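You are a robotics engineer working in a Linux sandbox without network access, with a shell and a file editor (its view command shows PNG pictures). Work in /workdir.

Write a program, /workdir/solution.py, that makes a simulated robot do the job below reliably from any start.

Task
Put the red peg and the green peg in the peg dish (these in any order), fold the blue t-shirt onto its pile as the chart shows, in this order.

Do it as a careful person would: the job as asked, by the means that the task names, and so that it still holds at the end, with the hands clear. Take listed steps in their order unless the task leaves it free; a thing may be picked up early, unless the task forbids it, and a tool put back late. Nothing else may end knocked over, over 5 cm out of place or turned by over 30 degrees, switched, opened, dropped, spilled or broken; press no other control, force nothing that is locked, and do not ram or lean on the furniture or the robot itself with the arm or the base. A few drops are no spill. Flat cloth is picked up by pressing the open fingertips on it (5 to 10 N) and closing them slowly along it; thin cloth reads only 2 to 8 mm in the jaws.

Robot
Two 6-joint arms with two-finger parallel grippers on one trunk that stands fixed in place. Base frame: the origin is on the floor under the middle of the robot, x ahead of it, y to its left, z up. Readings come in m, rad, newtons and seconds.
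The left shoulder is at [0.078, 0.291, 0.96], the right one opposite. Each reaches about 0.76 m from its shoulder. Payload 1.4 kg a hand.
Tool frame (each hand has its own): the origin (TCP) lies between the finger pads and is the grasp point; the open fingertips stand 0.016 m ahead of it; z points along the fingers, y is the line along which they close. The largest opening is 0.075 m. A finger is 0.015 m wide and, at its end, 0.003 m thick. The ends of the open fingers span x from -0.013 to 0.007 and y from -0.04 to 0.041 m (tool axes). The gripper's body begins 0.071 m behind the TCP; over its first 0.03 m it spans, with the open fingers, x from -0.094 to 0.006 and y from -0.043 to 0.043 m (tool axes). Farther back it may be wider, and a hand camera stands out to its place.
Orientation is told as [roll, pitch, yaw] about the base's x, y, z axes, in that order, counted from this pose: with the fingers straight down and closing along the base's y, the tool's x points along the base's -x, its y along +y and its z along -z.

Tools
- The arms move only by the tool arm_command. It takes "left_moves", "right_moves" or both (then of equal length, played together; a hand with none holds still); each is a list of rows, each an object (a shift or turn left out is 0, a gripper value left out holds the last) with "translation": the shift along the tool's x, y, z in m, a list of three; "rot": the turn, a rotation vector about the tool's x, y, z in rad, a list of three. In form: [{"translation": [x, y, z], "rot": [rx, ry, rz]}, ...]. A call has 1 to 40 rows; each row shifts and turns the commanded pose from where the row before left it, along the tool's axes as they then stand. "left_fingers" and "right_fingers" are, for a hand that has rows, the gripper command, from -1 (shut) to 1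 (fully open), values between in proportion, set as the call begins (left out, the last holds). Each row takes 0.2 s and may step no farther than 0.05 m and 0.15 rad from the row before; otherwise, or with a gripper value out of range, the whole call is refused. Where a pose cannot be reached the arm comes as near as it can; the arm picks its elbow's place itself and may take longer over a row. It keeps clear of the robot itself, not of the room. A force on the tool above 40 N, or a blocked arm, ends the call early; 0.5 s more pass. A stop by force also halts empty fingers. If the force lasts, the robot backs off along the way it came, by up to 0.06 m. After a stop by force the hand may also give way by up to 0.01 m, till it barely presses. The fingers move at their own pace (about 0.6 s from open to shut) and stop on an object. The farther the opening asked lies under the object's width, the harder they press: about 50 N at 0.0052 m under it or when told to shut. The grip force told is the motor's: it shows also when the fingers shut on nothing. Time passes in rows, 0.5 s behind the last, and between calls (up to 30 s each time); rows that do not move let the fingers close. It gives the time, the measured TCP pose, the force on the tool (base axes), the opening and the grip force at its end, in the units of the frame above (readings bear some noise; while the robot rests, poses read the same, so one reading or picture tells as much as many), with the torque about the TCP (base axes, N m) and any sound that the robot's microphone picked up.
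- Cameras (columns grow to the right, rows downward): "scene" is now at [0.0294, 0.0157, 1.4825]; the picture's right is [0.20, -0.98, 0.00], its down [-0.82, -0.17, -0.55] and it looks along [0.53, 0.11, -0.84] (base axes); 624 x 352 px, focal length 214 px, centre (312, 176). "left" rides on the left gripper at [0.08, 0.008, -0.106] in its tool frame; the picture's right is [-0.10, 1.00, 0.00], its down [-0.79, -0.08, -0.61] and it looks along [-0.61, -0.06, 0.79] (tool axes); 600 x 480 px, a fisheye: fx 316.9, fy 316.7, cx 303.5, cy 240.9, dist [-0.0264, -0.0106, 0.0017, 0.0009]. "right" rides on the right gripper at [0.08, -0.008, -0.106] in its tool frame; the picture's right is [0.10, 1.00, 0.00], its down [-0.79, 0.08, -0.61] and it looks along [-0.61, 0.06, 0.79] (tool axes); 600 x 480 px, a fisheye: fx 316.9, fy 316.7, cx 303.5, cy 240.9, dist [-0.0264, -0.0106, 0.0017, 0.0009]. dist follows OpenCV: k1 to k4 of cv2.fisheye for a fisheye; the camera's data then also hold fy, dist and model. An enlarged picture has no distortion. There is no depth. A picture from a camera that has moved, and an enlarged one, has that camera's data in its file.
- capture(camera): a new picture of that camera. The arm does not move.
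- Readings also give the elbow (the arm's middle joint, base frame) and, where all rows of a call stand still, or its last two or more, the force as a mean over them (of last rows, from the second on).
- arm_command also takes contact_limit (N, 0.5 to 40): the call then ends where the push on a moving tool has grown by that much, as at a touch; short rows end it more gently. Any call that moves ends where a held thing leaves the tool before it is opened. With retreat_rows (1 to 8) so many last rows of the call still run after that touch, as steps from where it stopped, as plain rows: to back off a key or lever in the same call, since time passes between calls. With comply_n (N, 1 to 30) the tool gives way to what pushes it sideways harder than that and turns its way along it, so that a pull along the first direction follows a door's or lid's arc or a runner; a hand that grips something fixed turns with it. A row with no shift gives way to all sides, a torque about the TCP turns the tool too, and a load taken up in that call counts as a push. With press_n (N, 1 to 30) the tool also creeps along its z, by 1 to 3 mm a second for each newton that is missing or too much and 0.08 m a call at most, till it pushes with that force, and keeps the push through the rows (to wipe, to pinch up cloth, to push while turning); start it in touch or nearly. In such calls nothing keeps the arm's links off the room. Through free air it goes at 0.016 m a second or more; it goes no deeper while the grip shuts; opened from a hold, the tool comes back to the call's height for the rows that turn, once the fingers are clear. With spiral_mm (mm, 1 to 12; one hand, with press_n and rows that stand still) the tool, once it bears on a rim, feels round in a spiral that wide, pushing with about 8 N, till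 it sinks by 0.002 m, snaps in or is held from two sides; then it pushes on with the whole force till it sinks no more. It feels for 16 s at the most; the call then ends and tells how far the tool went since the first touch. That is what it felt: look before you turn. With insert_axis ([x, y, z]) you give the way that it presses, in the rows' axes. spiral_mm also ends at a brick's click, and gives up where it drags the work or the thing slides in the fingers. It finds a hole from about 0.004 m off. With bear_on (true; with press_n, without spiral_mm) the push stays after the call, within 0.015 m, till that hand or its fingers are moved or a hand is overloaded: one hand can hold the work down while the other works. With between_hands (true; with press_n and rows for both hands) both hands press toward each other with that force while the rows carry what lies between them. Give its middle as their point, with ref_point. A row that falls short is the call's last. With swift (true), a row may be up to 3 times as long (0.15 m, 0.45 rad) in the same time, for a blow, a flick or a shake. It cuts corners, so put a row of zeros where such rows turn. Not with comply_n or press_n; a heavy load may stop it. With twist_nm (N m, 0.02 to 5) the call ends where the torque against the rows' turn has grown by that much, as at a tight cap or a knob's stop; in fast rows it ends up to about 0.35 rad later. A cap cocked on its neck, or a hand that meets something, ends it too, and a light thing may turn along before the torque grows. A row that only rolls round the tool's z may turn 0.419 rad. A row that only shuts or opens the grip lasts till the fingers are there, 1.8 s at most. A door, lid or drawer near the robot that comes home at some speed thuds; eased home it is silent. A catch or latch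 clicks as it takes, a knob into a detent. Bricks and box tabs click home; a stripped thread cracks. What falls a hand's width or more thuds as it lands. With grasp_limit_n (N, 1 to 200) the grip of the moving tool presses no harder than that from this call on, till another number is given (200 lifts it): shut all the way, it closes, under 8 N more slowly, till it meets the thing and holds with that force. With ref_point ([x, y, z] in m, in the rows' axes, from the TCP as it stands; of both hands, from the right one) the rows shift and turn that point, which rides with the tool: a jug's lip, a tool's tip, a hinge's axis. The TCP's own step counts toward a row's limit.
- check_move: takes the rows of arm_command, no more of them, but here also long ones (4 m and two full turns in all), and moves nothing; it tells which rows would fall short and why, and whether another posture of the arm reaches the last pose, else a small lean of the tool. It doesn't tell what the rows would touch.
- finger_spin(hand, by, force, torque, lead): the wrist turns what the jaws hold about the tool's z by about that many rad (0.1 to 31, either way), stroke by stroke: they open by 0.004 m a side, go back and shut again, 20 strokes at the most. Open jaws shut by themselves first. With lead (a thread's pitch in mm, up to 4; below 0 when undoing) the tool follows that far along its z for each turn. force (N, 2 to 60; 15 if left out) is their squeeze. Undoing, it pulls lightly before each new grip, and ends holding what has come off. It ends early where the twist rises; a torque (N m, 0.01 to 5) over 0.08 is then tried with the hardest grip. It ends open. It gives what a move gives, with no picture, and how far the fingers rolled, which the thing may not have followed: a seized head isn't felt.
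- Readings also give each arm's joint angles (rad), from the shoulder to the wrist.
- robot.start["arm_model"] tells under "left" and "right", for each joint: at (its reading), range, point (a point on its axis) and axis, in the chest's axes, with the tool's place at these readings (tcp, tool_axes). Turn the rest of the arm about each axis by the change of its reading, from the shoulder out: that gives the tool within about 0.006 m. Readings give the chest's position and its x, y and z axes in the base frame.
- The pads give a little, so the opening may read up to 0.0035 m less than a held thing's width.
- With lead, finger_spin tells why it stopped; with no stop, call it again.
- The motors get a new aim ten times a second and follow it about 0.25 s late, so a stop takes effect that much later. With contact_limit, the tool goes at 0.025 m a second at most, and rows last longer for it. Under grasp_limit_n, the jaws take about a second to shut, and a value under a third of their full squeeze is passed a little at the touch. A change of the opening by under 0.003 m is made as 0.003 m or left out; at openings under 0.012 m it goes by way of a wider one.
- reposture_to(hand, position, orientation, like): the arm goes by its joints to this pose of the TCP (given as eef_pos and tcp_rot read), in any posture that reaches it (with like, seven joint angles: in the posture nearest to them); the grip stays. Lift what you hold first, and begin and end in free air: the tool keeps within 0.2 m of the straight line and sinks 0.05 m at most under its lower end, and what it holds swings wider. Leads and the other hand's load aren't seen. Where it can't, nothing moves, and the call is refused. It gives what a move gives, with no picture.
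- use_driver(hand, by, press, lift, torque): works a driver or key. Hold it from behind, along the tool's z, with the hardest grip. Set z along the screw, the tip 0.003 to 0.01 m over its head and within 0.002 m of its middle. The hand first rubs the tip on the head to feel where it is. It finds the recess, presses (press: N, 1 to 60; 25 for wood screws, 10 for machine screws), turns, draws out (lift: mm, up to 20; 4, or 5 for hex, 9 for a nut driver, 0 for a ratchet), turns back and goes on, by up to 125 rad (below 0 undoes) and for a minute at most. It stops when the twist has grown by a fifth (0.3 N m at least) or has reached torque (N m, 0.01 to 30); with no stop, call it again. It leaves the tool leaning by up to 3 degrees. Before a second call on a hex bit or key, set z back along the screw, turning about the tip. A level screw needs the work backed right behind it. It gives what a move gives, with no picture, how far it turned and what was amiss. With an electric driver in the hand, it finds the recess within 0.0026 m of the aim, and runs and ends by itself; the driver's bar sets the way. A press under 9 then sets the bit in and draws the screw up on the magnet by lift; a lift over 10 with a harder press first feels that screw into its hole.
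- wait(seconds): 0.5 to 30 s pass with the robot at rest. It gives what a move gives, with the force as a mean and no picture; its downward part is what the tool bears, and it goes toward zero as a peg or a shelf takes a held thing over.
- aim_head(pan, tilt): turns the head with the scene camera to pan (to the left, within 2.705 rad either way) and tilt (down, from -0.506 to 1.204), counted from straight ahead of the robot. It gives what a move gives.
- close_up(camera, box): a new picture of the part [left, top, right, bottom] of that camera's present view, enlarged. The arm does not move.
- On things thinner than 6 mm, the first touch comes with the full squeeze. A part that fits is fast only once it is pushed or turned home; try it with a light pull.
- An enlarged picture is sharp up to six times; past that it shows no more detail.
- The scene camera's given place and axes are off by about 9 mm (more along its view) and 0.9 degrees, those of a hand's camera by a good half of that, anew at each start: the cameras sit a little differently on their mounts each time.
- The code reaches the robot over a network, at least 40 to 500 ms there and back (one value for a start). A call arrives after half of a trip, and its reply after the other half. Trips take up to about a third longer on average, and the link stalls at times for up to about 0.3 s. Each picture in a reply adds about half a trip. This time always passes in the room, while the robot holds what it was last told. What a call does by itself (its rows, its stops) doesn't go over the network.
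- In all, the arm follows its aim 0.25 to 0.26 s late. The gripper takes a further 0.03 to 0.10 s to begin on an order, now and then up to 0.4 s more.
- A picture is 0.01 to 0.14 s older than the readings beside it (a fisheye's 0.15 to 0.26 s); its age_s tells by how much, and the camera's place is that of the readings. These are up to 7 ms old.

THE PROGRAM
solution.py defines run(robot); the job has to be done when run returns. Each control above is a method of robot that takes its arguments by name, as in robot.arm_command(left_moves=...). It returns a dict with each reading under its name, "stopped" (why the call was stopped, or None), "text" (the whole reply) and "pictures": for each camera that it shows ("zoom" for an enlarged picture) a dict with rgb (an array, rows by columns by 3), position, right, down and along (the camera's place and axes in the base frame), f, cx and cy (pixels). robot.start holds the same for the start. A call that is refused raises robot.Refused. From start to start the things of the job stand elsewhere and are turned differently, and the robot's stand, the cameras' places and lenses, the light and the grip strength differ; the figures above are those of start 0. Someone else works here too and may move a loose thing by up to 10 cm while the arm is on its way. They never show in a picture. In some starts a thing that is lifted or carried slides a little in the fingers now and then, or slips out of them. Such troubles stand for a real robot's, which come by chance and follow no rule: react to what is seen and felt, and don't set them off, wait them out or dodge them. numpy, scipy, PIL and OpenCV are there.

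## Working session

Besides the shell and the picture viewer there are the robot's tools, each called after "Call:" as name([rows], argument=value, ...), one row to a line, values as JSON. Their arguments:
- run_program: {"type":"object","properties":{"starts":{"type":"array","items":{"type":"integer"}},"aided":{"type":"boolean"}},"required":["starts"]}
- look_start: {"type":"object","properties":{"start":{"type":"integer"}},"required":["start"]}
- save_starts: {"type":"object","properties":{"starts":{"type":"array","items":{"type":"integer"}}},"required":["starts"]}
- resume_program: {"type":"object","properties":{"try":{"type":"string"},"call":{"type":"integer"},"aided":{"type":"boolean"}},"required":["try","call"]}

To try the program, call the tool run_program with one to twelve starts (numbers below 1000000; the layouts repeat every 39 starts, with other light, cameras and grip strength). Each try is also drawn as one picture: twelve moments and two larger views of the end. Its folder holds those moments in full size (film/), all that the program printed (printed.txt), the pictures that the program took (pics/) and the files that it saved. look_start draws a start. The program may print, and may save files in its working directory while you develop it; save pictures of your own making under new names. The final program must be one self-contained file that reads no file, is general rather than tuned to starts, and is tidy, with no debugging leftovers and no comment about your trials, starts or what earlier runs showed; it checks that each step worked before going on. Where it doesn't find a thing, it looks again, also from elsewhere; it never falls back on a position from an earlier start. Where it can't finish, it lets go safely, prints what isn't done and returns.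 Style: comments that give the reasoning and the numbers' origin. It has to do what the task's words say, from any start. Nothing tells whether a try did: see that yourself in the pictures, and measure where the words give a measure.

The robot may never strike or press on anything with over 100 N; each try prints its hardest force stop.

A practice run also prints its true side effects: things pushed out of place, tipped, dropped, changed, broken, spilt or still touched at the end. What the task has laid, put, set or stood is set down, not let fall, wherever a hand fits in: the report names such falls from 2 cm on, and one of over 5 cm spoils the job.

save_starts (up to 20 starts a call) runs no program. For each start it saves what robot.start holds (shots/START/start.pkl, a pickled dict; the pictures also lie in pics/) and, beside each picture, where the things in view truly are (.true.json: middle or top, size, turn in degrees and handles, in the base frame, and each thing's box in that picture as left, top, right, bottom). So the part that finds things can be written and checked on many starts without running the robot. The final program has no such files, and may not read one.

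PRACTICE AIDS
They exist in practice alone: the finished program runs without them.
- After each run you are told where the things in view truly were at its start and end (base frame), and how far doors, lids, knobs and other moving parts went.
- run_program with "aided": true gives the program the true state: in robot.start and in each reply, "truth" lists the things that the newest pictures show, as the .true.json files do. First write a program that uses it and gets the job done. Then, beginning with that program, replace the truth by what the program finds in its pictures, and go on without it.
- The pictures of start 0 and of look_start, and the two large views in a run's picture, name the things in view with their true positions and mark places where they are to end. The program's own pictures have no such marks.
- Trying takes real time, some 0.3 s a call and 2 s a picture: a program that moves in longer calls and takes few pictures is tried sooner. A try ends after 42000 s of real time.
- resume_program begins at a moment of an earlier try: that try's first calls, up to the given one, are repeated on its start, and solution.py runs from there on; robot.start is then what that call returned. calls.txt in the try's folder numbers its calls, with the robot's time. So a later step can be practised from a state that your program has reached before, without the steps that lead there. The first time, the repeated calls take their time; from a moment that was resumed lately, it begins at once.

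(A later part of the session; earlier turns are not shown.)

```bash
cd /workdir; cat /tmp/fit.py; echo ------; cat tools/dev.py; echo ------; cat e.py; echo ------; cat e4.py; echo -----; cat tools/prog.py tools/load.py tools/sheet.py; ls sim; wc -l sim/*.py
```

```text
# The outline of half the shirt as it lies flat: distance from the middle line, height above the hem.
PATTERN = np.array([[0.04, 0], [0.148, 0], [0.15, 0.25], [0.19, 0.235], [0.245, 0.313], [0.137, 0.386], [0.052, 0.433]])
class Lie:
    def __init__(self, cloth, out):
        steps = np.r_[0, np.cumsum(length(np.diff(PATTERN, axis=0)))]
        edge = np.stack([np.interp(np.arange(0, steps[-1], 0.016), steps, a) for a in PATTERN.T], -1) - [0.1, 0.2]
        field = np.minimum(np.abs(distance_to(cloth)), 0.02)
        weights = np.where(edge[:, 0] > 0.055, 0.5, 1.0); weights /= weights.sum()
        best = (np.inf, MAP_POINTS[cloth].mean(0) + 0.08 * out, bearing(out), (1, -1))
        for span, step, swing, turns in ((0.12, 0.012, 0.7, 21), (0.014, 0.002, 0.08, 9)):
            _, origin, angle, ways = best
            shifts = origin + np.stack(np.mgrid[-span:span + 1e-6:step, -span:span + 1e-6:step], -1).reshape(-1, 2)
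            for way, turn in itertools.product(ways, angle + np.linspace(-swing, swing, turns)):
                axes = np.array([heading(turn), way * across(heading(turn))])
                misfit = sample(field, shifts[:, None] + edge @ axes) @ weights
                if misfit.min() < best[0]:
                    best = (misfit.min(), shifts[np.argmin(misfit)], turn, (way,))
        self.misfit, origin, turn, (way,) = best
        self.out, self.up = heading(turn), way * across(heading(turn))
        self.origin = origin - 0.1 * self.out - 0.2 * self.up
    def at(self, b, a): return self.origin + np.multiply.outer(b, self.out) + np.multiply.outer(a, self.up)
------
# ---- development only
import time as _time, builtins as _b, pickle as _pk, traceback as _tb
np.set_printoptions(precision=3, suppress=True, linewidth=220)
_log = open('log.txt', 'w')
_T0 = _time.time(); CAP = 55; import os as _os, re as _re; START = int(_re.findall(r'\d+', _os.getcwd())[-1])
def note(*a): _b.print('   #', *[round(float(x), 4) if isinstance(x, (float, np.floating)) else x for x in a], file=_log, flush=True)
def dump(name, img): cv2.imwrite(name + '.png', img)
class Spy:
    def __init__(s, r): s.r = r; s.start = r.start; s.Refused = r.Refused; s.n = 0; s.body = None; s.truth = r.start.get('truth'); s.cpu = _time.process_time()
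    def __getattr__(s, name):
        def call(**kw):
            if _time.time() - _T0 > CAP * 60: raise TimeoutError('dev cap')
            t = _time.time(); cpu = _time.process_time() - s.cpu; r = getattr(s.r, name)(**kw); s.n += 1; s.truth = r.get('truth', s.truth)
            hs = [h for h in HANDS if h + '_moves' in kw and h + '_eef_pos' in r]
            msg = f"{s.n:3d} t={r.get('t')} cpu {cpu:.1f} real {_time.time() - t:.0f} {name} " + ' '.join(f'{k}={len(v) if "moves" in k else round(v, 2) if isinstance(v, float) else v}' for k, v in kw.items())
            for h in hs: msg += f"\n      {h[0]} p={np.array(r[h + '_eef_pos'])} F={r[h + '_contact_force']} w={r[h + '_gripper_width']}"
            for l in r['text'].split('\n'):
                if l and not l.startswith(('t:', 'chest', 'head', 'left_', 'right_', 'left joints allow', 'right joints allow')) and name not in ('capture', 'close_up'): msg += '\n      !! ' + l[:600]
            _b.print(msg, file=_log, flush=True); s.cpu = _time.process_time(); return r
        return call
def true(body, name='blue t-shirt'):
    return next((t for t in body.robot.truth or [] if t['name'] == name and 'centre' in t), None)
_send0 = Body._send
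def _send1(s, path, hands, opening, **o):
    ok = _send0(s, path, hands, opening, **o)
    note('lag mm', *[((s.pose(h)[0] - forward(h, s.aim[h])[0]) * 1000).round(0) for h in hands], 'mrad', *[((s.aim[h] - s.joints()[h]) * 1000).round(0) for h in hands]); return ok
Body._send = _send1
def run(robot):
    try: main(Spy(robot))
    except Exception: note(_tb.format_exc())
def look(body, tag):
    p = np.array([body.tip(h) for h in BOTH if np.abs(body.aim[h] - PARK[h]).max() > 0.2]); m = p.mean(0)
    c = body.wide.pixels(m - UP * max(m[2] - TABLE - 0.04, 0) / 2 + [0.04, 0, 0]); r = np.array([110, 62]) * (1.4 if m[2] > 1.05 else 1.0)
    body.robot.close_up(camera='scene', box=np.clip([c - r, c + r], 0, [624, 352]).astype(int).ravel().tolist()); tell(body, tag)
def tell(body, tag):
    t = true(body); note('TRUE', tag, t and {k: t.get(k) for k in ('own_corners', 'neck', 'lies_open', 'top_z')}, 'tips', body.tip(0), body.tip(1))
_fs = find_shirt
def find_shirt(body, table, *a):
    r = _fs(body, table, *a); tell(body, 'seen'); return r
PEEK = False
def peek(body, hands):
    if PEEK:
        for h in hands: body.robot.capture(camera=HANDS[h])
def resumed(robot):
    robot.start = dict(robot.start); robot.start['pictures'] = {h: robot.capture(camera=h)['pictures'][h] for h in HANDS}
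    return Body(robot)
------
ROUNDS, GO_ON, PEEK, CAP = 1, True, True, 120
HEM_INSET, LOOP, NEAR_LOOP, FLAP_LEAN = 0.017, (0.028, 0.015), (0.012, 0.02), 0.3
SHOULDER_IN, SHOULDER_DOWN, SHOULDER_OPENING, NECK_END, HALF_LEAN = 0.017, 0.02, 0.048, 0.015, 0.4
HEM_AT, COLLAR = (0.495, 0.04), 0.7
KNOWN = RIGHT
def pile_pose(body, table):
    around = grown(table.pile, 0.04)
    view = body.scene(MAP_POINTS[around][::50])
    sun, collar = find_print(view, PILE_TOP - 0.003, around)
    collar = box_of(cloth_map(view, PILE_TOP - 0.012) & around, collar)[1]
    return sun, collar, around
def on_pile(body, table, tag):
    body.scene(MAP_POINTS[grown(table.pile, 0.07)][::50]); tell(body, tag)
def slide(body, hand, point, level, shift, turn, opening, force):
    pose = grips(body.room, hand, at_height(point, level), 0.0, np.pi / 2, 0.3, SIDE[hand] * turn)[1][0]
    body.transit({hand: shifted(hand, pose, 0.06 * UP)}, opening=opening)
    tcp, axes, _ = forward(hand, pose)
    body.press({hand: tcp}, force); peek(body, [hand])
    q = body.joints(); tip, axes = body.tip(hand), body.pose(hand)[1]; path = [q.copy()]
    for k in np.linspace(0, 1, 7)[1:]:
        a = turned(axes, k * turn); q[hand] = pressing(hand, inverse(hand, tip + at_height(k * shift, 0.0) - TIP * a[:, 2], a), force); path.append(q.copy())
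    if length(shift) + abs(turn) > 0: body.play(path, [hand], 0.05); peek(body, [hand])
    body.lead({hand: [body.pose(hand)[0] + 0.06 * UP]}); peek(body, [hand])
def put_on_pile(body, table, near, up):
    hand, BAR = RIGHT, 0.18
    sun, collar, around = pile_pose(body, table)
    cloth = find_shirt(body, table, near, 0.015)[1]
    middle, up, wide, long = box_of(cloth, up)
    note('package', middle, np.degrees(bearing(up)), wide, long, 'fill', area(cloth) / wide / long)
    way = unit(-up * long - across(up) * wide)
    start = farthest(cloth, unit(-up - across(up))) - 0.019 * way
    own = np.array([(start - middle) @ up, (start - middle) @ across(up)]); way = unit(start - middle)
    end = sun + 0.008 * collar + own[0] * collar + own[1] * across(collar); end_way = unit(end - sun - 0.008 * collar)
    axle = end - BAR * end_way; aim = unit(axle - (start - BAR * way))
    points = list(np.linspace(start, axle + BAR * aim, 14)); a = start - BAR * way; angles = []
    for p in points:
        w = unit(p - a); a = p - BAR * w; angles.append(bearing(w))
    swing = angles[-1] + np.linspace(0, wrap(bearing(end_way) - angles[-1]), 10)[1:]
    points = np.vstack([points, axle + BAR * heading(swing)]); angles = np.r_[angles, swing]
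    note('tow', start, own, np.degrees(angles[[0, 13, -1]]), points[13], points[-1])
    spin = SIDE[hand] * (angles[-1] - angles[0] - np.diff(bearing(points[[0, -1]] - WAIST[hand, :2]))[0])
    pose = grips(body.room, hand, at_height(sun, PILE_TOP + 0.1), angles[-1], 0.0, 0.7, -spin)[1][0]
    body.transit({hand: pose}, opening=0.046)
    seen = find_print(body.hand_view(hand), PILE_TOP - 0.003, around)
    shift = seen[0] - sun if seen else np.median(body.offsets[hand], 0)
    note('pile shift', shift, 'sun', sun, np.degrees(bearing(collar)))
    pinch(body, cloth, {hand: (start, angles[0], 0.15)}, 0.046, spin=(spin, spin), lean=0.18, force=8.0)
    note('corner reads', body.opening(hand))
    to_pile = sample(distance_to(table.pile), points)
    heights = np.interp(np.minimum.accumulate(to_pile), [0.015, 0.1], [PILE_TOP + 0.025, TABLE + 0.025]); heights[0] = TABLE + 0.02
    heights[12:] = PILE_TOP + 0.016; heights[-1] = PILE_TOP + 0.008
    points = points + np.linspace(body.offsets[hand][-1], shift, len(points))
    body.room.blocks.pop('pile'); first = body.pinched[hand]
    for a, b in ((0, 8), (8, 14), (14, 19), (19, 23)):
        body.pinched[hand] = turned(first, angles[a] - angles[0])
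        tow(body, hand, points[a:b], angles[a:b], heights[a:b]); on_pile(body, table, 'towing')
        if b in (8, 23): peek(body, [hand])
    let_go(body, [hand], 0.046)
    body.room.put('pile', table.pile, PILE_TOP - 0.03); body.park(); on_pile(body, table, 'let go')
    slide(body, hand, sun + 0.008 * collar + shift, PILE_TOP + 0.008, 0.02 * collar, -0.35, 0.06, 5.0); body.park(); on_pile(body, table, 'slid')
    slide(body, hand, sun + 0.028 * collar + shift, PILE_TOP + 0.008, -0.02 * collar, 0.35, 0.06, 9.0); body.park(); on_pile(body, table, 'slid back')
def main(robot):
    if "EMU" in globals():
        for k, p in enumerate(EMU.pegs): p[0][:2] = np.array(EMU.L['dish'][:2]) + [0, 0.04 * k - 0.02]
    body = resumed(robot); table = Table(body)
    if "EMU" in globals():
        st = Stage(table); EMU.cl.place(st.at(0.01), bearing(SIDE[KNOWN] * st.along), False); EMU.cl.settle(0.2)
    fold_shirt(body, table); note('ALL DONE')
------
PEEK = True
def slabs(body):
    note('TRUE', [(t['name'][:6], t['centre'], t.get('yaw', t.get('turn_deg'))) for t in body.robot.truth if t['name'] in ('folded blue t-shirt', 'peg dish') and 'centre' in t])
def main(robot):
    body = Body(robot); table = Table(body)
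    sun, collar = find_print(body.scene(MAP_POINTS[grown(table.pile, 0.04)][::50]), PILE_TOP - 0.003, grown(table.pile, 0.04)) or (0, heading(0.0))
    pile = Box(body, 'pile', cloth_map, table.pile, bearing(collar), PILE_TOP)
    dish = Box(body, 'dish', dish_map, table.dish, rectangle(table.dish)[2], DISH_RIM)
    if START in (4, 6):
        for lim, g in ((15, 1), (50, -1)):
            u = heading(pile.angle); way = unit(-u + g * across(u)); corner = pile.middle - 0.1145 * u + g * 0.0945 * across(u)
            body.room.blocks.pop('pile'); h = RIGHT
            q = grips(body.room, h, at_height(corner - 0.018 * way, TABLE + 0.008), bearing(across(way)), 0.02, 0.3)[1][0]
            body.transit({h: shifted(h, q, 0.08 * UP)}, opening=0.075)
            shift = seen_shift(body.hand_view(h), pile.map, corner, np.zeros(2)); tcp = forward(h, q)[0] + at_height(shift, 0.0)
            body.lead({h: [tcp + 0.04 * UP, tcp]}, speed=0.1); peek(body, [h])
            body.fingers([h], 0.0, grasp_limit_n=lim); body.fingers([h], 0.0); peek(body, [h]); note('corner reads', body.opening(h))
            body.lead({h: [tcp + at_height(0.06 * way, 0.0)]}, speed=0.08); peek(body, [h]); note('corner reads', body.opening(h))
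            body.fingers([h], 0.075, grasp_limit_n=200); body.lead({h: [body.pose(h)[0] + 0.08 * UP]}); body.park(); pile.locate()
        return
    if START in (7, 28):
        for force in (6, 20):
            u = heading(pile.angle); body.room.blocks.pop('pile'); h = RIGHT
            q = grips(body.room, h, at_height(pile.middle - 0.07 * u, PILE_TOP), bearing(across(u)), 0.2, 0.45)[1][0]
            body.transit({h: shifted(h, q, 0.06 * UP)}, opening=0.075); body.press({h: forward(h, q)[0]}, force); peek(body, [h])
            q = body.joints(); tcp, axes = body.pose(h); path = [q.copy()]
            for k in np.linspace(0, 1, 6)[1:]: q[h] = pressing(h, inverse(h, tcp - at_height(0.05 * k * u, 0.0), axes), force); path.append(q.copy())
            body.play(path, [h], 0.05); peek(body, [h]); body.lead({h: [body.pose(h)[0] + 0.06 * UP]}); body.park(); pile.locate()
        return
    edge = np.minimum(table.depth + 0.02, 0.72 - np.abs(MAP_POINTS[..., 1]))
    free = np.minimum(distance_to(table.shirt | table.chart | dish.map), edge)
    ex = lambda v: np.maximum(v, 0)
    def aside(m, a): return ex(m[..., 1] + 0.37) + 0.1 * pile.from_home(m, a)
    def work(m, a):
        u = heading(a); c = 0.1 * pile.from_home(m, a) + 2 * ex(0.115 - sample(free, m))
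        for h in BOTH:
            far, near = m + 0.115 * u + 0.08 * SIDE[h] * across(u), m - 0.1 * u + 0.08 * SIDE[h] * across(u)
            c = c + ex(length(far - WAIST[h, :2]) - 0.70) + ex(length(near - WAIST[h, :2]) - 0.6) + ex(0.3 - near[..., 0])
        return c
    for f in (aside, work, pile.from_home):
        note('GOAL', f.__name__); note('left over', pile.slide(f, free))
    free = np.minimum(distance_to(table.shirt | table.chart | pile.map), edge)
    for f in (lambda m, a: ex(0.45 - m[..., 1]) + 0.1 * dish.from_home(m, a), dish.from_home):
        note('GOAL', f.__name__); note('left over', dish.slide(f, free))
    note('ALL DONE')
-----
import glob,sys,json,numpy as np,cv2
sys.path.insert(0,'/workdir/tools')
from load import load
from sheet import sheet
np.set_printoptions(precision=3,suppress=True,linewidth=200)
def source(upto='z'): return ''.join(open(f).read() for f in sorted(glob.glob('/workdir/p/[a-z]_*.py')) if f.split('/')[-1][0]<=upto)
def use(g,upto='z'): exec(compile(source(upto),'prog','exec'),g)
def things(n): return sum((json.load(open(f'/workdir/shots/{n%39}/pics/000_{c}.true.json'))['things'] for c in ('scene','left','right')),[])
def clear():
    out={}
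    for d in sorted(glob.glob('/workdir/runs/005*')+glob.glob('/workdir/runs/009*')):
        out[int(d.split('start')[1])]=sorted(glob.glob(d+'/pics/*_scene.png'))[1]
    return out
def show(m): 
    m=m if m.ndim==3 else np.repeat(m[...,None].astype(np.uint8)*255,3,2)
    return np.ascontiguousarray(m[::-1,::-1,::-1])
import json, glob, numpy as np, cv2, sys
sys.path.insert(0,'/workdir/src')
def load(f):
    c=json.load(open(f[:-4]+'.json'))
    for k in ('position','right','down','along','dist'):
        if k in c: c[k]=np.array(c[k])
    c['rgb']=cv2.imread(f)[...,::-1].copy()
    return c
import sys, numpy as np, cv2
def sheet(ims, cols, out, scale=1.0, labels=None):
    ims=[cv2.imread(i) if isinstance(i,str) else i for i in ims]
    ims=[cv2.resize(i,None,fx=scale,fy=scale,interpolation=cv2.INTER_AREA if scale<1 else cv2.INTER_CUBIC) for i in ims]
    h=max(i.shape[0] for i in ims); w=max(i.shape[1] for i in ims)
    rows=(len(ims)+cols-1)//cols
    S=np.zeros((rows*h,cols*w,3),np.uint8)
    for k,i in enumerate(ims):
        if i.ndim==2: i=cv2.cvtColor(i,cv2.COLOR_GRAY2BGR)
        r,c=divmod(k,cols); S[r*h:r*h+i.shape[0],c*w:c*w+i.shape[1]]=i
        if labels: 
            cv2.putText(S,str(labels[k]),(c*w+4,r*h+16),0,0.5,(0,0,0),3); cv2.putText(S,str(labels[k]),(c*w+4,r*h+16),0,0.5,(0,255,255),1)
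    cv2.imwrite(out,S)
if __name__=='__main__':
    out,cols,scale=sys.argv[1],int(sys.argv[2]),float(sys.argv[3])
    fs=sys.argv[4:]
    sheet(fs,cols,out,scale,[f.split('/')[-1][:-4] for f in fs])
cal.py
cloth.py
draw.py
emu.py
heap.npy
heap0.npy
heap1.npy
heap2.npy
heap3.npy
jit.py
kern.src
lab.py
layouts.pkl
mkheap.py
t1.py
t10.py
t2.py
t3.py
t4.py
t5.py
t6.py
t7.py
t8.py
t9.py
   12 sim/cal.py
   97 sim/cloth.py
   55 sim/draw.py
  191 sim/emu.py
  185 sim/jit.py
   69 sim/lab.py
    8 sim/mkheap.py
   15 sim/t1.py
   11 sim/t10.py
   15 sim/t2.py
   13 sim/t3.py
   17 sim/t4.py
   12 sim/t5.py
   11 sim/t6.py
   11 sim/t7.py
   13 sim/t8.py
   13 sim/t9.py
  748 total
```

```bash
cd /workdir; cat sim/emu.py; cat sim/cloth.py
```

```text
# local stand-in for the robot: soft arms, pegs, cloth, simple pictures
import numpy as np, cv2, json, os, sys, pickle, time
sys.path[:0] = ['/workdir/sim', '/workdir/tools']
from draw import *
import cloth, prog
from scipy.spatial.transform import Rotation as Rot
G = {}; prog.use(G, 'c'); forward, inverse, HANDS, DOWN, BOTH, STIFF = (G[k] for k in ('forward', 'inverse', 'HANDS', 'DOWN', 'BOTH', 'STIFFNESS'))
QLO = np.array([-2.583, -1.536, 0.035, -1.536, 0.035, -2.059]); QHI = np.array([3.019, 2.059, 3.054, 1.536, 3.107, 2.059])
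def Rz(a): return Rot.from_euler('z', a).as_matrix()
LAYOUTS = pickle.load(open('/workdir/sim/layouts.pkl', 'rb')) if os.path.exists('/workdir/sim/layouts.pkl') else {}
class Emu:
    class Refused(Exception): pass
    def __init__(s, n, out=None, shirt='heap', live=True, **cp):
        s.L = L = pickle.loads(pickle.dumps(LAYOUTS[n % 39])); s.rg = rg = np.random.default_rng(n); s.out = out; s.n = 0; s.t = 0.0; s.live = live; s.awake = 0.0; s.wake = 0; s.notes = []
        s.st0 = pickle.load(open(f'/workdir/shots/{n % 39}/start.pkl', 'rb'))
        s.cmd = [(np.array(s.st0[h + '_eef_pos']), Rot.from_euler('xyz', s.st0[h + '_tcp_rot']).as_matrix() @ DOWN) for h in HANDS]
        s.qc = np.array([inverse(h, *s.cmd[h]) for h in BOTH]); s.q = s.qc.copy(); s.qf = s.qc.copy(); s.ql = s.qc.copy()
        s.off = rg.normal(size=(2, 6)) * [0.005, 0.006, 0.008, 0.025, 0.025, 0.03]; s.sag = rg.normal(size=(2, 6, 6)) * 0.003
        s.lo = -np.array([5, 11, 18, 5, 9, 7]) * 1e-3 * rg.uniform(0.6, 1.3, (2, 6)); s.hi = np.array([4, 17, 7, 14, 6, 7]) * 1e-3 * rg.uniform(0.6, 1.3, (2, 6))
        s.w = np.full(2, 0.075); s.wc = s.w.copy(); s.F = np.zeros((2, 3)); s.pull = np.zeros((2, 3)); s.hold = [None, None]; s.pan, s.tilt = s.st0['head pan, tilt']
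        s.cerr = {c: (rg.normal(size=3) * (0.0055 if c == 'scene' else 0.003), Rot.from_rotvec(rg.normal(size=3) * (0.009 if c == 'scene' else 0.005)).as_matrix()) for c in ('scene', 'left', 'right')}
        s.pegs = [[np.r_[p[:2], 0.748], Rz(p[2])] for p in L['pegs']]
        s.lasttip = np.zeros((2, 2, 2)); s.cl = Cloth(**cp); s.setboxes(); c = L['heap']
        if isinstance(shirt, str):
            X = np.load('/workdir/sim/heap.npy'); s.cl.x[:, :3] = X @ Rz(c[2]).T + [c[0], c[1], 0]
        elif isinstance(shirt, tuple): s.cl.place(np.array(shirt[:2]), shirt[2], *shirt[3:]); s.cl.settle(0.2)
        s.start = s.reply(); s.start['pictures'] = {c: s.picture(c) for c in ('scene', 'left', 'right')}; s.start['truth'] = s.truth()
    def setboxes(s):
        L = s.L; a, d = L['front']; u = np.array([np.cos(a), np.sin(a), 0]); s.table = (u * (d + 0.39) + [0, 0, 0.72], (0.78, 1.7, 0.04), a)
        s.pile = (np.r_[L['pile'][:2], 0.761], (0.189, 0.229, 0.042), L['pile'][2]); c = L['chart']; s.chart = (np.r_[np.array(c[:2]) + 0.05 * np.array([np.cos(c[2]), np.sin(c[2])]), 0.87], (0.02, 0.42, 0.26), c[2])
        s.cl.boxes([s.table, s.pile, (np.r_[L['dish'][:2], 0.755], (0.13, 0.12, 0.03), L['dish'][2]), s.chart, ((-0.1, 0, 0.885), (0.514, 0.82, 0.02), 0)])
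    def true(s, q=None):
        q = s.q if q is None else q; return forward(BOTH, q + s.off + np.einsum('hij,hj->hi', s.sag, q - [0, .6, 1.6, .7, 1.57, 0]))
    def truth(s):
        X = s.cl.x[:, :3].astype(float)
        return [dict(name='blue t-shirt', centre=X.mean(0).round(3).tolist(), top_z=round(X[:, 2].max(), 3), own_corners=[X[KEY[k]].round(3).tolist() for k in ('H1', 'H2', 'S2', 'S1')], neck=((X[KEY['N1']] + X[KEY['N2']]) / 2).round(3).tolist())] + [dict(name=n, centre=np.round(s.L[k][:2], 3).tolist(), turn_deg=round(np.degrees(s.L[k][2]))) for n, k in (('folded blue t-shirt', 'pile'), ('peg dish', 'dish'))]
    def reply(s, stopped=None):
        p, R, _ = forward(BOTH, s.q); r = dict(t=round(s.t, 1), stopped=stopped, text=stopped or '', pictures={}); s.n += 1
        for h, k in enumerate(HANDS):
            r[k + '_eef_pos'] = p[h].round(4).tolist(); r[k + '_tcp_rot'] = Rot.from_matrix(R[h] @ DOWN.T).as_euler('xyz').round(3).tolist()
            r[k + '_contact_force'] = (s.F[h] + s.rg.normal(size=3) * 1.5).round(1).tolist(); r[k + '_gripper_width'] = round(float(s.w[h]), 4)
        return r
    def inside(s, box, p, m=0.0): return np.all(abs(Rz(box[2]).T @ (p - box[0]))[:2] < np.array(box[1][:2]) / 2 + m)
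    def floor(s, p): return 0.782 if s.inside(s.pile, p, -0.012) else 0.74 if s.inside(s.table, p) else 0.0
    def say(s, m):
        if not s.notes or s.notes[-1][1] != m: s.notes.append((round(s.t, 1), m))
    def tick(s):
        dt = 0.05; s.t += dt; old = s.true(); s.ql += (s.qc - s.ql) * 0.3; s.qf = np.clip(s.qf, s.ql - s.hi, s.ql - s.lo); q = s.qf.copy(); s.F[:] = 0
        for h in BOTH:
            z = forward(h, q[h] + 1e-4 * np.vstack([np.zeros(6), np.eye(6)]))[0]; q[h] += ((z[1:] - z[0]) / 1e-4) @ s.pull[h] / STIFF * 0.5
        s.pull *= 0.8
        p, R, B = s.true(q); tip = p + 0.016 * R[..., 2]
        for h in BOTH:
            pen = s.floor(tip[h]) + 0.001 + 0.007 * abs(R[h, 2, 0]) - tip[h, 2]
            if pen > 0:
                z = forward(h, q[h] + 1e-4 * np.vstack([np.zeros(6), np.eye(6)]))[0][:, 2]; J = (z[1:] - z[0]) / 1e-4; f = pen / (J @ (J / STIFF)); q[h] += f * J / STIFF; s.F[h, 2] = f
                if s.floor(tip[h]) > 0.75 and f > 3: s.say('pressed on the pile')
            if B[h, 2:, 2].min() - 0.018 < 0.738: s.say('body on the table')
            for b in B[h, :3]:
                if s.inside(s.chart, b, 0.01) and b[2] < 1.0: s.say('hit the chart')
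        s.q = q; p, R, B = s.true(); w0 = s.w.copy(); A = []
        s.pushed(p, R)
        if G2['arm_gaps'](B[0], B[1]).min() < -0.004: s.say('arms meet')
        for h in BOTH:
            tip = p[h] + 0.016 * R[h, :, 2]; H = s.hold[h]
            if H is None and s.wc[h] < 0.005 and s.w[h] > 0.012: H = s.hold[h] = s.grab(h, p[h], R[h])
            s.w[h] += np.clip(max(s.wc[h], H['w'] if H else 0) - s.w[h], -0.125 * dt, 0.125 * dt)
            if H and s.wc[h] > 0.005 and s.w[h] > H['w'] + 0.004:
                if 'peg' in H:
                    g = s.pegs[H['peg']]; s.say(f'peg let go {1000 * (g[0][2] - 0.748):.0f} mm up'); g[0][2] = 0.75; g[1] = Rz(np.arctan2(g[1][1, 0], g[1][0, 0]))
                s.hold[h] = H = None
            if H and 'peg' in H: s.pegs[H['peg']] = [p[h] + R[h] @ H['p'], R[h] @ H['R']]
            if H and 'ai' in H:
                f = lambda w: np.clip((H['w0'] - w) / (H['w0'] - H['w']), 0, 1); loc = lambda k: H['a'] + (H['b'] - H['a']) * [k, k, np.sqrt(max(0, 1 - (1 - k) ** 2))]
                A.append((H['ai'], H['aw'], old[0][h] + loc(f(w0[h])) @ old[1][h].T, p[h] + loc(f(s.w[h])) @ R[h].T))
        if A: s.wake = 12
        if s.wake and s.live:
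            s.awake += dt
            if A:
                ai, aw, a0, a1 = (np.concatenate([a[k] for a in A]) for k in range(4)); a0, a1 = v4(a0), v4(a1); ai = np.ascontiguousarray(ai.ravel(), 'i'); aw = v4(aw)
                for k in range(5): s.cl.step(ai, aw, a0 + (a1 - a0) * np.float32(k / 5), a0 + (a1 - a0) * np.float32((k + 1) / 5))
            else: s.cl.settle(dt)
            s.wake -= 1 if s.cl.vmax < 0.05 else 0.3; s.wake = max(s.wake, 0)
            if len(A) == 2:
                uv = [UV[a[0]].mean((0, 1)) for a in A]; d = np.linalg.norm(p[0] + 0.012 * R[0, :, 2] - p[1] - 0.012 * R[1, :, 2]); over = d - (np.linalg.norm(uv[0] - uv[1]) - 0.012)
                if over > 0: u = (p[1] - p[0]) / d; s.F[0] += u * over * 250; s.F[1] -= u * over * 250; s.pull += 0.2 * np.array([u, -u]) * over * 400
                if over > 0.05: s.say('overstretched')
        if s.out and s.wake and round(s.t * 20) % 20 == 0 and os.environ.get('FILM'): cv2.imwrite(f'{s.out}/film_{s.t:05.0f}.png', s.render(look(np.array([1.1, -0.5, 1.35]), (0.38, 0, 0.85), 480, 480, 360), 480, 360, chart=False)[..., ::-1])
    def pushed(s, p, R):
        for key, half, c2 in (('pile', np.array([0.0945, 0.1145]), 0.0064), ('dish', np.array([0.065, 0.06]), 0.003)):
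            b = s.L[key]; moved = False
            for it in range(6):
                for h in BOTH:
                    for g in (-1, 1):
                        t = p[h] + R[h] @ [0, g * s.w[h] / 2, 0.016]; Q = Rz(b[2])[:2, :2]; l = Q.T @ (t[:2] - b[:2]); pen = half + 0.004 - abs(l); k = np.argmin(pen)
                        if t[2] > 0.772 or pen.min() <= 0 or pen.min() > 0.02 or (key == 'dish' and s.w[h] < 0.05 and s.hold[h]): continue
                        n = -np.sign(l[k]) * Q[:, k]; v = t[:2] - s.lasttip[h, int(g > 0)]; r = t[:2] - b[:2]; rp = np.array([-r[1], r[0]]); M = np.eye(2) + np.outer(rp, rp) / c2
                        f = np.linalg.solve(M, v * pen[k] / (v @ n)) if it == 0 and v @ n > 0.5 * np.linalg.norm(v) + 1e-9 else n * pen[k] / (n @ M @ n)
                        if key == 'pile':
                            X = s.cl.x; on = s.inside(s.pile, X[:, :3].mean(0)) and X[:, 2].mean() > 0.78
                            if on: X[:, :2] = (X[:, :2] - b[:2]) @ Rz(rp @ f / c2)[:2, :2].T + b[:2] + f
                        else:
                            for g_ in s.pegs:
                                if np.linalg.norm(g_[0][:2] - b[:2]) < 0.06: g_[0][:2] += f
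                        b[0] += f[0]; b[1] += f[1]; b[2] += rp @ f / c2; moved = True
            if moved: s.setboxes()
        s.lasttip = np.array([[(p[h] + R[h] @ [0, g * s.w[h] / 2, 0.016])[:2] for g in (-1, 1)] for h in BOTH])
    def grab(s, h, p, R):
        for k, (c, Q) in enumerate(s.pegs):
            d = R.T @ (c - p)
            u = R.T @ Q[:, 0]; e = d + u * np.clip(-(d - [0, 0, 0.008]) @ u, -0.03, 0.03)
            if abs(e[1]) < s.w[h] / 2 - 0.004 and abs(e[0]) < 0.01 and -0.02 < e[2] < 0.02:
                d[1] = 0; return dict(peg=k, p=d, R=R.T @ Q, w=0.016)
        tip = p + 0.016 * R[:, 2]; w = s.w[h]; us = np.linspace(-0.5, 0.5, 9) * w
        if tip[2] > s.floor(tip) + 0.012: return None
        on = [u for u in us if s.cl.hits(tip + u * R[:, 1])]
        if len(on) < 3 or s.F[h, 2] < 1.5: s.say('pinch missed'); return None
        ai, aw, a, b, nl = [], [], [], [], []; span = (on[-1] - on[0]) * 0.75
        for f in (-1, -0.45, 0.45, 1):
            for dx in (-0.003, 0.003):
                o = tip + ((on[0] + on[-1]) / 2 + f * span * 0.48) * R[:, 1] + dx * R[:, 0]; hit = s.cl.hits(o); nl.append(len(hit))
                for j, (t, wt, z) in enumerate(hit):
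                    ai.append(T[t]); aw.append([*wt, 0.3]); a.append(R.T @ (np.r_[o[:2], z] - p)); b.append([dx, np.sign(f) * (j + 0.55) * s.cl.th, 0.016 - 0.003 - (1 - abs(f)) * span / 2])
        return dict(ai=np.array(ai), aw=np.array(aw), a=np.array(a), b=np.array(b), w0=w, w=min(0.0016 * np.mean(nl), 0.011))
    def arm_command(s, **kw):
        k = 3 if kw.get('swift') else 1; n = max(len(kw.get(h + '_moves', [])) for h in HANDS); assert 1 <= n <= 40; s.idle(0.2)
        for h, name in enumerate(HANDS):
            if name + '_fingers' in kw: assert -1 <= kw[name + '_fingers'] <= 1; s.wc[h] = (kw[name + '_fingers'] + 1) * 0.0375
        for i in range(n):
            q0 = s.qc.copy(); q1 = q0.copy()
            for h, name in enumerate(HANDS):
                if name + '_moves' not in kw: continue
                r = kw[name + '_moves'][i]; assert np.linalg.norm(r['translation']) <= 0.05 * k and np.linalg.norm(r['rot']) <= 0.15 * k, r
                p, R = s.cmd[h]; s.cmd[h] = (p + R @ r['translation'], R @ Rot.from_rotvec(r['rot']).as_matrix()); q1[h] = np.clip(inverse(h, *s.cmd[h]), QLO, QHI)
                e = forward(h, q1[h])
                if np.linalg.norm(e[0] - s.cmd[h][0]) > 0.002 or abs(e[1] - s.cmd[h][1]).max() > 0.02: s.say('out of reach')
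            for j in range(4): s.qc = q0 + (q1 - q0) * (j + 1) / 4; s.tick()
        s.idle(0.5)
        while n == 1 and any(abs(max(s.wc[h], s.hold[h]['w'] if s.hold[h] else 0) - s.w[h]) > 1e-4 for h in BOTH): s.tick()
        return s.reply()
    def idle(s, t):
        for _ in range(round(t * 20)): s.tick()
    def wait(s, seconds): s.idle(seconds); return s.reply()
    def aim_head(s, pan, tilt): s.pan, s.tilt = pan, tilt; s.idle(1); return s.reply()
    def reposture_to(s, hand, position, orientation, like=None):
        h = HANDS.index(hand); s.cmd[h] = (np.array(position), Rot.from_euler('xyz', orientation).as_matrix() @ DOWN); s.qc[h] = inverse(h, *s.cmd[h]); s.idle(2); return s.reply()
    def render(s, c, W, H, chart=True):
        cv = Canvas(c, W, H); L = s.L; I = np.eye(3)
        cv.box(s.table[0], s.table[1], Rz(s.table[2]), (222, 190, 150), 0.04); cv.box(s.pile[0], s.pile[1], Rz(s.pile[2]), None, 0.02, 10)
        if chart:
            R = Rz(s.chart[2]) @ Rot.from_euler('y', 0.35).as_matrix(); cv.box(s.chart[0], (0.003, 0.42, 0.275), R, (400, 400, 400))
            for k in range(9): cv.box(s.chart[0] + R @ [-0.003, 0, 0.026 * (k - 4)], (0.002, 0.36, 0.003), R, (150, 150, 150))
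        d = np.r_[L['dish'][:2], 0.742]; R = Rz(L['dish'][2]); Y = (215, 195, 35); cv.box(d, (0.13, 0.12, 0.004), R, Y)
        for g in (-1, 1): cv.box(d + R @ [0.063 * g, 0, 0.013], (0.004, 0.12, 0.03), R, Y); cv.box(d + R @ [0, 0.058 * g, 0.013], (0.13, 0.004, 0.03), R, Y)
        for (p, R), col in zip(s.pegs, [(170, 30, 25), (40, 130, 35)]): cv.box(p, (0.072, 0.017, 0.016), R, col)
        D = (42, 42, 44); cv.box(np.array([-0.1, 0, 0.885]), (0.514, 0.82, 0.02), I, D); P, RR, B = s.true()
        for h in BOTH:
            p, R = P[h], RR[h]; cv.box(p + R @ [-0.044, 0, -0.086], (0.1, 0.09, 0.03), R, D, 0.015); cv.box(p + R @ [-0.044, 0, -0.15], (0.06, 0.06, 0.1), R, D, 0.02)
            for g in (-1, 1):
                y = s.w[h] / 2; V = np.array([[x, g * (y + dy), z] for z, xs, t in ((0.016, (-0.005, 0.005), 0.003), (-0.071, (-0.06, 0.005), 0.035)) for x in xs for dy in (0, t)])
                cv.add(p + V @ R.T, np.array([[0, 1, 3], [0, 3, 2], [0, 1, 5], [0, 5, 4], [2, 3, 7], [2, 7, 6], [0, 2, 6], [0, 6, 4], [1, 3, 7], [1, 7, 5]]), np.tile(D, (8, 1)))
            for a, b, col in ((G['WAIST'][h], B[h, -5], (235, 235, 235)), (B[h, -5], B[h, -1], (235, 235, 235)), (B[h, -1], B[h, 10], D)):
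                u = (b - a) / np.linalg.norm(b - a); v = np.cross(u, [0.01, 0.02, 1]); v /= np.linalg.norm(v); cv.box((a + b) / 2, (np.linalg.norm(b - a) + 0.04, 0.07, 0.07), np.array([u, v, np.cross(u, v)]).T, col)
        cv.cloth(s.cl.x); return cv.image()
    def picture(s, cam, box=None):
        if cam == 'scene':
            a = np.array([np.cos(s.pan) * np.cos(s.tilt), np.sin(s.pan) * np.cos(s.tilt), -np.sin(s.tilt)]); r = np.array([np.sin(s.pan), -np.cos(s.pan), 0]); W, H = 624, 352
            c = dict(position=np.array([0.03, 0.0, 1.482]), along=a, right=r, down=np.cross(a, r), f=s.st0['pictures']['scene']['f'], cx=312., cy=176.); t = dict(c)
            if box is not None:
                k = min(W / (box[2] - box[0]), H / (box[3] - box[1])); c.update(f=c['f'] * k, cx=(c['cx'] - (box[0] + box[2]) / 2) * k + W / 2, cy=(c['cy'] - (box[1] + box[3]) / 2) * k + H / 2); t = dict(c)
            t['position'] = c['position'] + s.cerr[cam][0]
            for k in ('along', 'right', 'down'): t[k] = s.cerr[cam][1] @ c[k]
        else:
            h = HANDS.index(cam); c0 = s.st0['pictures'][cam]; W, H = 600, 480; c = {k: v for k, v in c0.items() if k != 'rgb'}; t = dict(c)
            p0, R0 = np.array(s.st0[cam + '_eef_pos']), Rot.from_euler('xyz', s.st0[cam + '_tcp_rot']).as_matrix() @ DOWN
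            for o, (p, R, _), e in ((c, forward(BOTH, s.q), (0, np.eye(3))), (t, s.true(), s.cerr[cam])):
                o['position'] = p[h] + R[h] @ (R0.T @ (c0['position'] - p0) + e[0])
                for k in ('along', 'right', 'down'): o[k] = R[h] @ e[1] @ R0.T @ c0[k]
        c['rgb'] = np.clip(cv2.GaussianBlur(s.render(t, W, H), (0, 0), 0.6) + s.rg.normal(size=(H, W, 3)) * 2, 0, 255).astype(np.uint8)
        if s.out: cv2.imwrite(f"{s.out}/{s.n:03d}_{cam if box is None else 'zoom'}.png", c['rgb'][..., ::-1])
        return c
    def capture(s, camera): s.idle(0.3); s.n += 1; r = dict(text='', stopped=None); r['pictures'] = {camera: s.picture(camera)}; r['truth'] = s.truth(); return r
    def close_up(s, camera, box): s.idle(0.3); s.n += 1; r = dict(text='', stopped=None); r['pictures'] = {'zoom': s.picture(camera, box)}; r['truth'] = s.truth(); return r
G2 = {}; prog.use(G2, 'c')
if __name__ == '__main__':
    src = open(os.environ.get('SOL', '/workdir/solution.py')).read()
    for n in map(int, sys.argv[1:]):
        out = os.environ.get('OUT', f'/tmp/emu/{n}'); os.system(f'rm -rf {out}; mkdir -p {out}'); os.chdir(out); t = time.time()
        e = Emu(n, out, **eval(os.environ.get('EMU', '{}'))); g = {'EMU': e}; exec(compile(src, 'solution.py', 'exec'), g); g['run'](e); e.idle(1); e.capture('scene')
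        log = open('log.txt').read() if os.path.exists('log.txt') else ''
        print(n, f't={e.t:.0f} awake {e.awake:.0f} calls {e.n} real {time.time() - t:.0f}', e.notes, 'pegs', [int(1000 * np.linalg.norm(p[0][:2] - e.L['dish'][:2])) for p in e.pegs], log[log.index('Traceback'):][-int(os.environ.get('TB', 400)):] if 'Traceback' in log else '', flush=True)
import numpy as np, cv2, os, sys
from scipy.spatial import Delaunay
sys.path.insert(0, os.path.dirname(__file__)); import jit
HM = float(os.environ.get('HM', 0.016))
K = jit.build(open(os.path.dirname(os.path.abspath(__file__)) + '/kern.src').read(), HMESH=HM)
PAT = dict(H=(0.148, 0.0), A=(0.15, 0.255), L=(0.19, 0.235), S=(0.245, 0.313), P=(0.137, 0.39), N=(0.054, 0.43))
def seg(P):
    out = []
    for a, b in zip(P[:-1], P[1:]):
        a, b = np.array(a), np.array(b); n = max(1, round(np.linalg.norm(b - a) / HM)); out += [a + (b - a) * k / n for k in range(n)]
    return out + [np.array(P[-1])]
def mesh():
    p = PAT; mir = lambda L: [q * [-1, 1] for q in L]
    s1, s2 = seg([p['H'], p['A'], p['L']]), seg([p['S'], p['P'], p['N']])
    seam = s1 + s2 + mir(s1) + mir(s2); UV = list(seam); T = []; lay = []; side = [0] * len(seam); H = []
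    for k, dip in enumerate((0.05, 0.018)):
        a = np.linspace(0, np.pi, 13 if k == 0 else 10)[1:-1]
        neck = list(np.stack([p['N'][0] * np.cos(a), p['N'][1] - dip * np.sin(a)], 1)); cuff = seg([p['L'], p['S']])[1:-1]; hem = seg([np.array(p['H']) * [-1, 1], p['H']])[1:-1]
        ring = np.array(s1 + cuff + s2 + neck + mir(s1 + cuff + s2)[::-1] + hem); r = (ring * 1000).astype('f')
        g = np.array([((i + 0.5 * (j % 2)) * HM, j * HM * 0.866) for i in range(-60, 60) for j in range(-60, 60)]); an = (0.0, np.pi / 2)[k]
        g = g @ np.array([[np.cos(an), np.sin(an)], [-np.sin(an), np.cos(an)]]) + [0, 0.2]
        g = [q for q in g if cv2.pointPolygonTest(r, tuple(q * 1000), True) > HM * 550]
        own = cuff + mir(cuff) + neck + hem + g; ids = np.r_[np.arange(len(seam)), len(UV) + np.arange(len(own))]; UV += own; side += [1 - 2 * k] * len(own)
        for it in range(6):
            Q = np.array(UV)[ids]; t = Delaunay(Q).simplices
            ar = (lambda u, w: u[:, 0] * w[:, 1] - u[:, 1] * w[:, 0])(Q[t[:, 1]] - Q[t[:, 0]], Q[t[:, 2]] - Q[t[:, 0]])
            t = t[np.array([cv2.pointPolygonTest(r, tuple(Q[u].mean(0) * 1000), True) > 0.5 for u in t]) & (abs(ar) > 1e-6)]
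            if it < 5:
                S = np.zeros_like(Q); c = np.zeros(len(Q))
                for j in range(3): np.add.at(S, t[:, j], Q[t].mean(1)); np.add.at(c, t[:, j], 1)
                for j in range(len(Q) - len(g), len(Q)): UV[ids[j]] = S[j] / c[j]
        t = ids[t]; t = t if k == 0 else t[:, ::-1]; T += list(t); lay += [k] * len(t); D = {}
        for u in t:
            for j in range(3): D[u[j], u[(j + 1) % 3]] = u[(j + 2) % 3]
        H += [(a, b, c, D[b, a]) for (a, b), c in D.items() if a < b and (b, a) in D]
    T = np.array(T, 'i'); E = np.unique(np.sort(np.r_[T[:, :2], T[:, 1:], T[:, ::2]], 1), axis=0)
    E = E[np.random.default_rng(0).permutation(len(E))]
    return np.array(UV), T, np.ascontiguousarray(E, 'i'), np.array(H, 'i'), np.array(side), np.array(lay)
UV, T, E, H, SIDE, LAY = mesh()
def clusters(P):
    def split(ix):
        if len(ix) <= 16: return [np.r_[ix, np.repeat(ix[:1], 16 - len(ix))]]
        o = ix[np.argsort(P[ix, np.argmax(np.ptp(P[ix], axis=0))], kind='stable')]; h = (len(ix) + 15) // 16 // 2 * 16
        return split(o[:h]) + split(o[h:])
    return np.concatenate(split(np.arange(len(P)))).astype('i')
_P = np.c_[UV, (SIDE > 0) * 0.1]; VC = clusters(_P); _c = clusters(np.c_[UV[E].mean(1), (SIDE[E].max(1) > 0) * 0.1]); EC = E[_c].copy()
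EO = np.full((len(E), 2), -1, 'i'); _ix = {tuple(e): k for k, e in enumerate(E)}
for _t in T:
    for _j in range(3): _k = _ix[tuple(sorted((_t[_j], _t[(_j + 1) % 3])))]; EO[_k, int(EO[_k, 0] >= 0)] = _t[(_j + 2) % 3]
EO = EO[_c].copy()
KEY = {k + s: int(np.argmin(np.linalg.norm(UV - np.array(q) * [m, 1], axis=1))) for k, q in PAT.items() for s, m in (('1', -1), ('2', 1))}
def v4(a): a = np.atleast_2d(a); o = np.zeros((len(a), 4), 'f'); o[:, :a.shape[1]] = a; return o
class Cloth:
    soft = 0.0; icm = 15.0; due = 0; loose = False; th = 0.0016; mu = 0.5; mut = 0.4; Lb = 0.016; yld = 0.3; air = 0.7; ks = 300.0; kc = 5.0; rho = 0.16
    def __init__(s, **kw):
        s.__dict__.update(kw); n = s.n = len(UV)
        s.x = v4(np.c_[UV, SIDE * s.th * 0.55]); s.v = np.zeros_like(s.x); s.xo = s.v.copy(); s.acc = s.v.copy()
        s.L0 = np.linalg.norm(UV[E[:, 0]] - UV[E[:, 1]], axis=1).astype('f'); s.rest = np.zeros(len(H), 'f')
        s.mass = s.rho * HM * HM * 0.866; s.cap = 120000
        s.P = np.zeros(len(VC) * 4, 'f'); s.Q = np.zeros(len(EC) * 8, 'f'); s.pb = np.full(96 * 16, 99, 'f'); s.qb = np.full(96 * 64, 99, 'f')
        s.ci = np.zeros(4 * s.cap, 'i'); s.cw = np.zeros((s.cap, 4), 'f'); s.cn = s.cw.copy(); s.boxes([((0.5, 0, 0.72), (3, 3, 0.04), 0)]); s.grips = {}; s.deep = np.zeros(s.cap, 'i'); s.uv = v4(np.c_[UV, SIDE]); s.vn = s.v.copy(); s.hk = np.zeros(1 << 19, 'i'); s.hv = np.zeros((1 << 19, 4), 'f'); s.tick = s.cnt = 0; s.mark = np.zeros(n, 'i'); s.G = s.v.copy()
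    def boxes(s, B):
        r = 0.006
        s.box = np.array([q for c, z, a in B for q in ([*c, r + 0.001], [*(np.array(z) / 2 - r), 0], [np.cos(a), np.sin(a), 0, 0])], 'f'); s.push = np.zeros((len(B), 4), 'f')
    def place(s, xy, ang, down=True, z=0.7425):
        m = -1 if down else 1; c, n = np.cos(ang - np.pi / 2), np.sin(ang - np.pi / 2)
        s.x[:, :2] = (UV * [m, 1] - [0, 0.215]) @ np.array([[c, n], [-n, c]]) + xy; s.x[:, 2] = z + m * SIDE * s.th * 0.55; s.v[:] = 0; s.rest[:] = 0
    def hits(s, xy):
        """(triangle, weights, z) of every layer over a point of the table, lowest first."""
        X = s.x[T][:, :, :3].astype(float); a, b, c = X[:, 0], X[:, 1], X[:, 2]; cr = lambda u, w: u[:, 0] * w[:, 1] - u[:, 1] * w[:, 0]
        A = cr(b - a, c - a); A = np.where(abs(A) < 1e-9, 1e-9, A); p = xy[:2] - a[:, :2]; wb = cr(p, c - a) / A; wc = cr(b - a, p) / A; wa = 1 - wb - wc
        return sorted([(k, np.array([wa[k], wb[k], wc[k]]), wa[k] * a[k, 2] + wb[k] * b[k, 2] + wc[k] * c[k, 2]) for k in np.flatnonzero((wa >= 0) & (wb >= 0) & (wc >= 0))], key=lambda h: h[2])
    def step(s, ai=None, aw=None, a0=None, a1=None):
        """10 ms"""
        if ai is None: ai = np.zeros(3, 'i'); aw = a0 = a1 = np.zeros((0, 4), 'f')
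        kb = s.rho * 9.81 * s.Lb**3 * 1.155; dt = 0.01 / 12; al = 1 / (2 + s.mass / (s.ks * dt * dt))
        for k in range(3):
            s.due -= 1
            if s.due <= 0:
                s.vmax = K.fastest(s.n, s.v); s.due = int(np.clip(0.9 / (s.vmax + 0.05), 1, 4)); s.tick += 1
                s.m = K.detect(s.x, s.v, len(T), T, len(VC) // 16, VC, len(EC) // 16, EC, s.th, s.due * 0.004, s.P, s.Q, s.pb, s.qb, s.ci, s.cw, s.cn, s.cap)
                if s.tick % (2 if s.cnt else 12) == 0: s.cnt = K.tangles(s.n, s.x, len(T), T, len(EC) // 16, EC, EO, s.Q, s.qb, s.mark, s.G)
                K.normals(s.n, s.x, len(T), T, s.vn); s.flips = K.sides(s.m, s.ci, s.cw, s.cn, s.x, s.uv, s.vn, s.hk, s.hv, s.tick, s.th, s.deep)
                if s.cnt and s.loose: s.m = K.drop(s.m, s.ci, s.cw, s.cn, s.mark, s.deep)
            for j in (2 * k, 2 * k + 1):
                K.forces(s.n, s.x, s.v, s.acc, len(H), H, s.rest, kb, s.soft, s.yld, kb * 0.002, len(T), T, s.air, s.mass)
                if s.cnt: s.acc += s.G * s.icm
                K.substeps(2, dt, s.n, s.x, s.v, s.xo, s.acc, len(E), E, s.L0, al, 1 / (2 + s.mass / (s.kc * dt * dt)), s.m, s.ci, s.cw, s.cn, s.th, s.mu, len(aw), ai, aw, a0 + (a1 - a0) * np.float32(j / 6), a0 + (a1 - a0) * np.float32((j + 1) / 6), len(s.box) // 3, s.box, s.push, s.mut, s.deep)
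    def settle(s, t):
        for _ in range(round(t * 100)): s.step()
    def carry(s, ids, way, times):
        """simple test drive: vertices ids follow the waypoints"""
        ai = np.repeat(np.array(ids, 'i'), 3); aw = v4([[1, 0, 0, 1]] * len(ids)); p = s.x[ids].copy()
        for q, t in zip(way, times):
            q = v4(q); n = round(t * 100)
            for k in range(n): s.step(ai, aw, p + (q - p) * np.float32(k / n), p + (q - p) * np.float32((k + 1) / n))
            p = q
```

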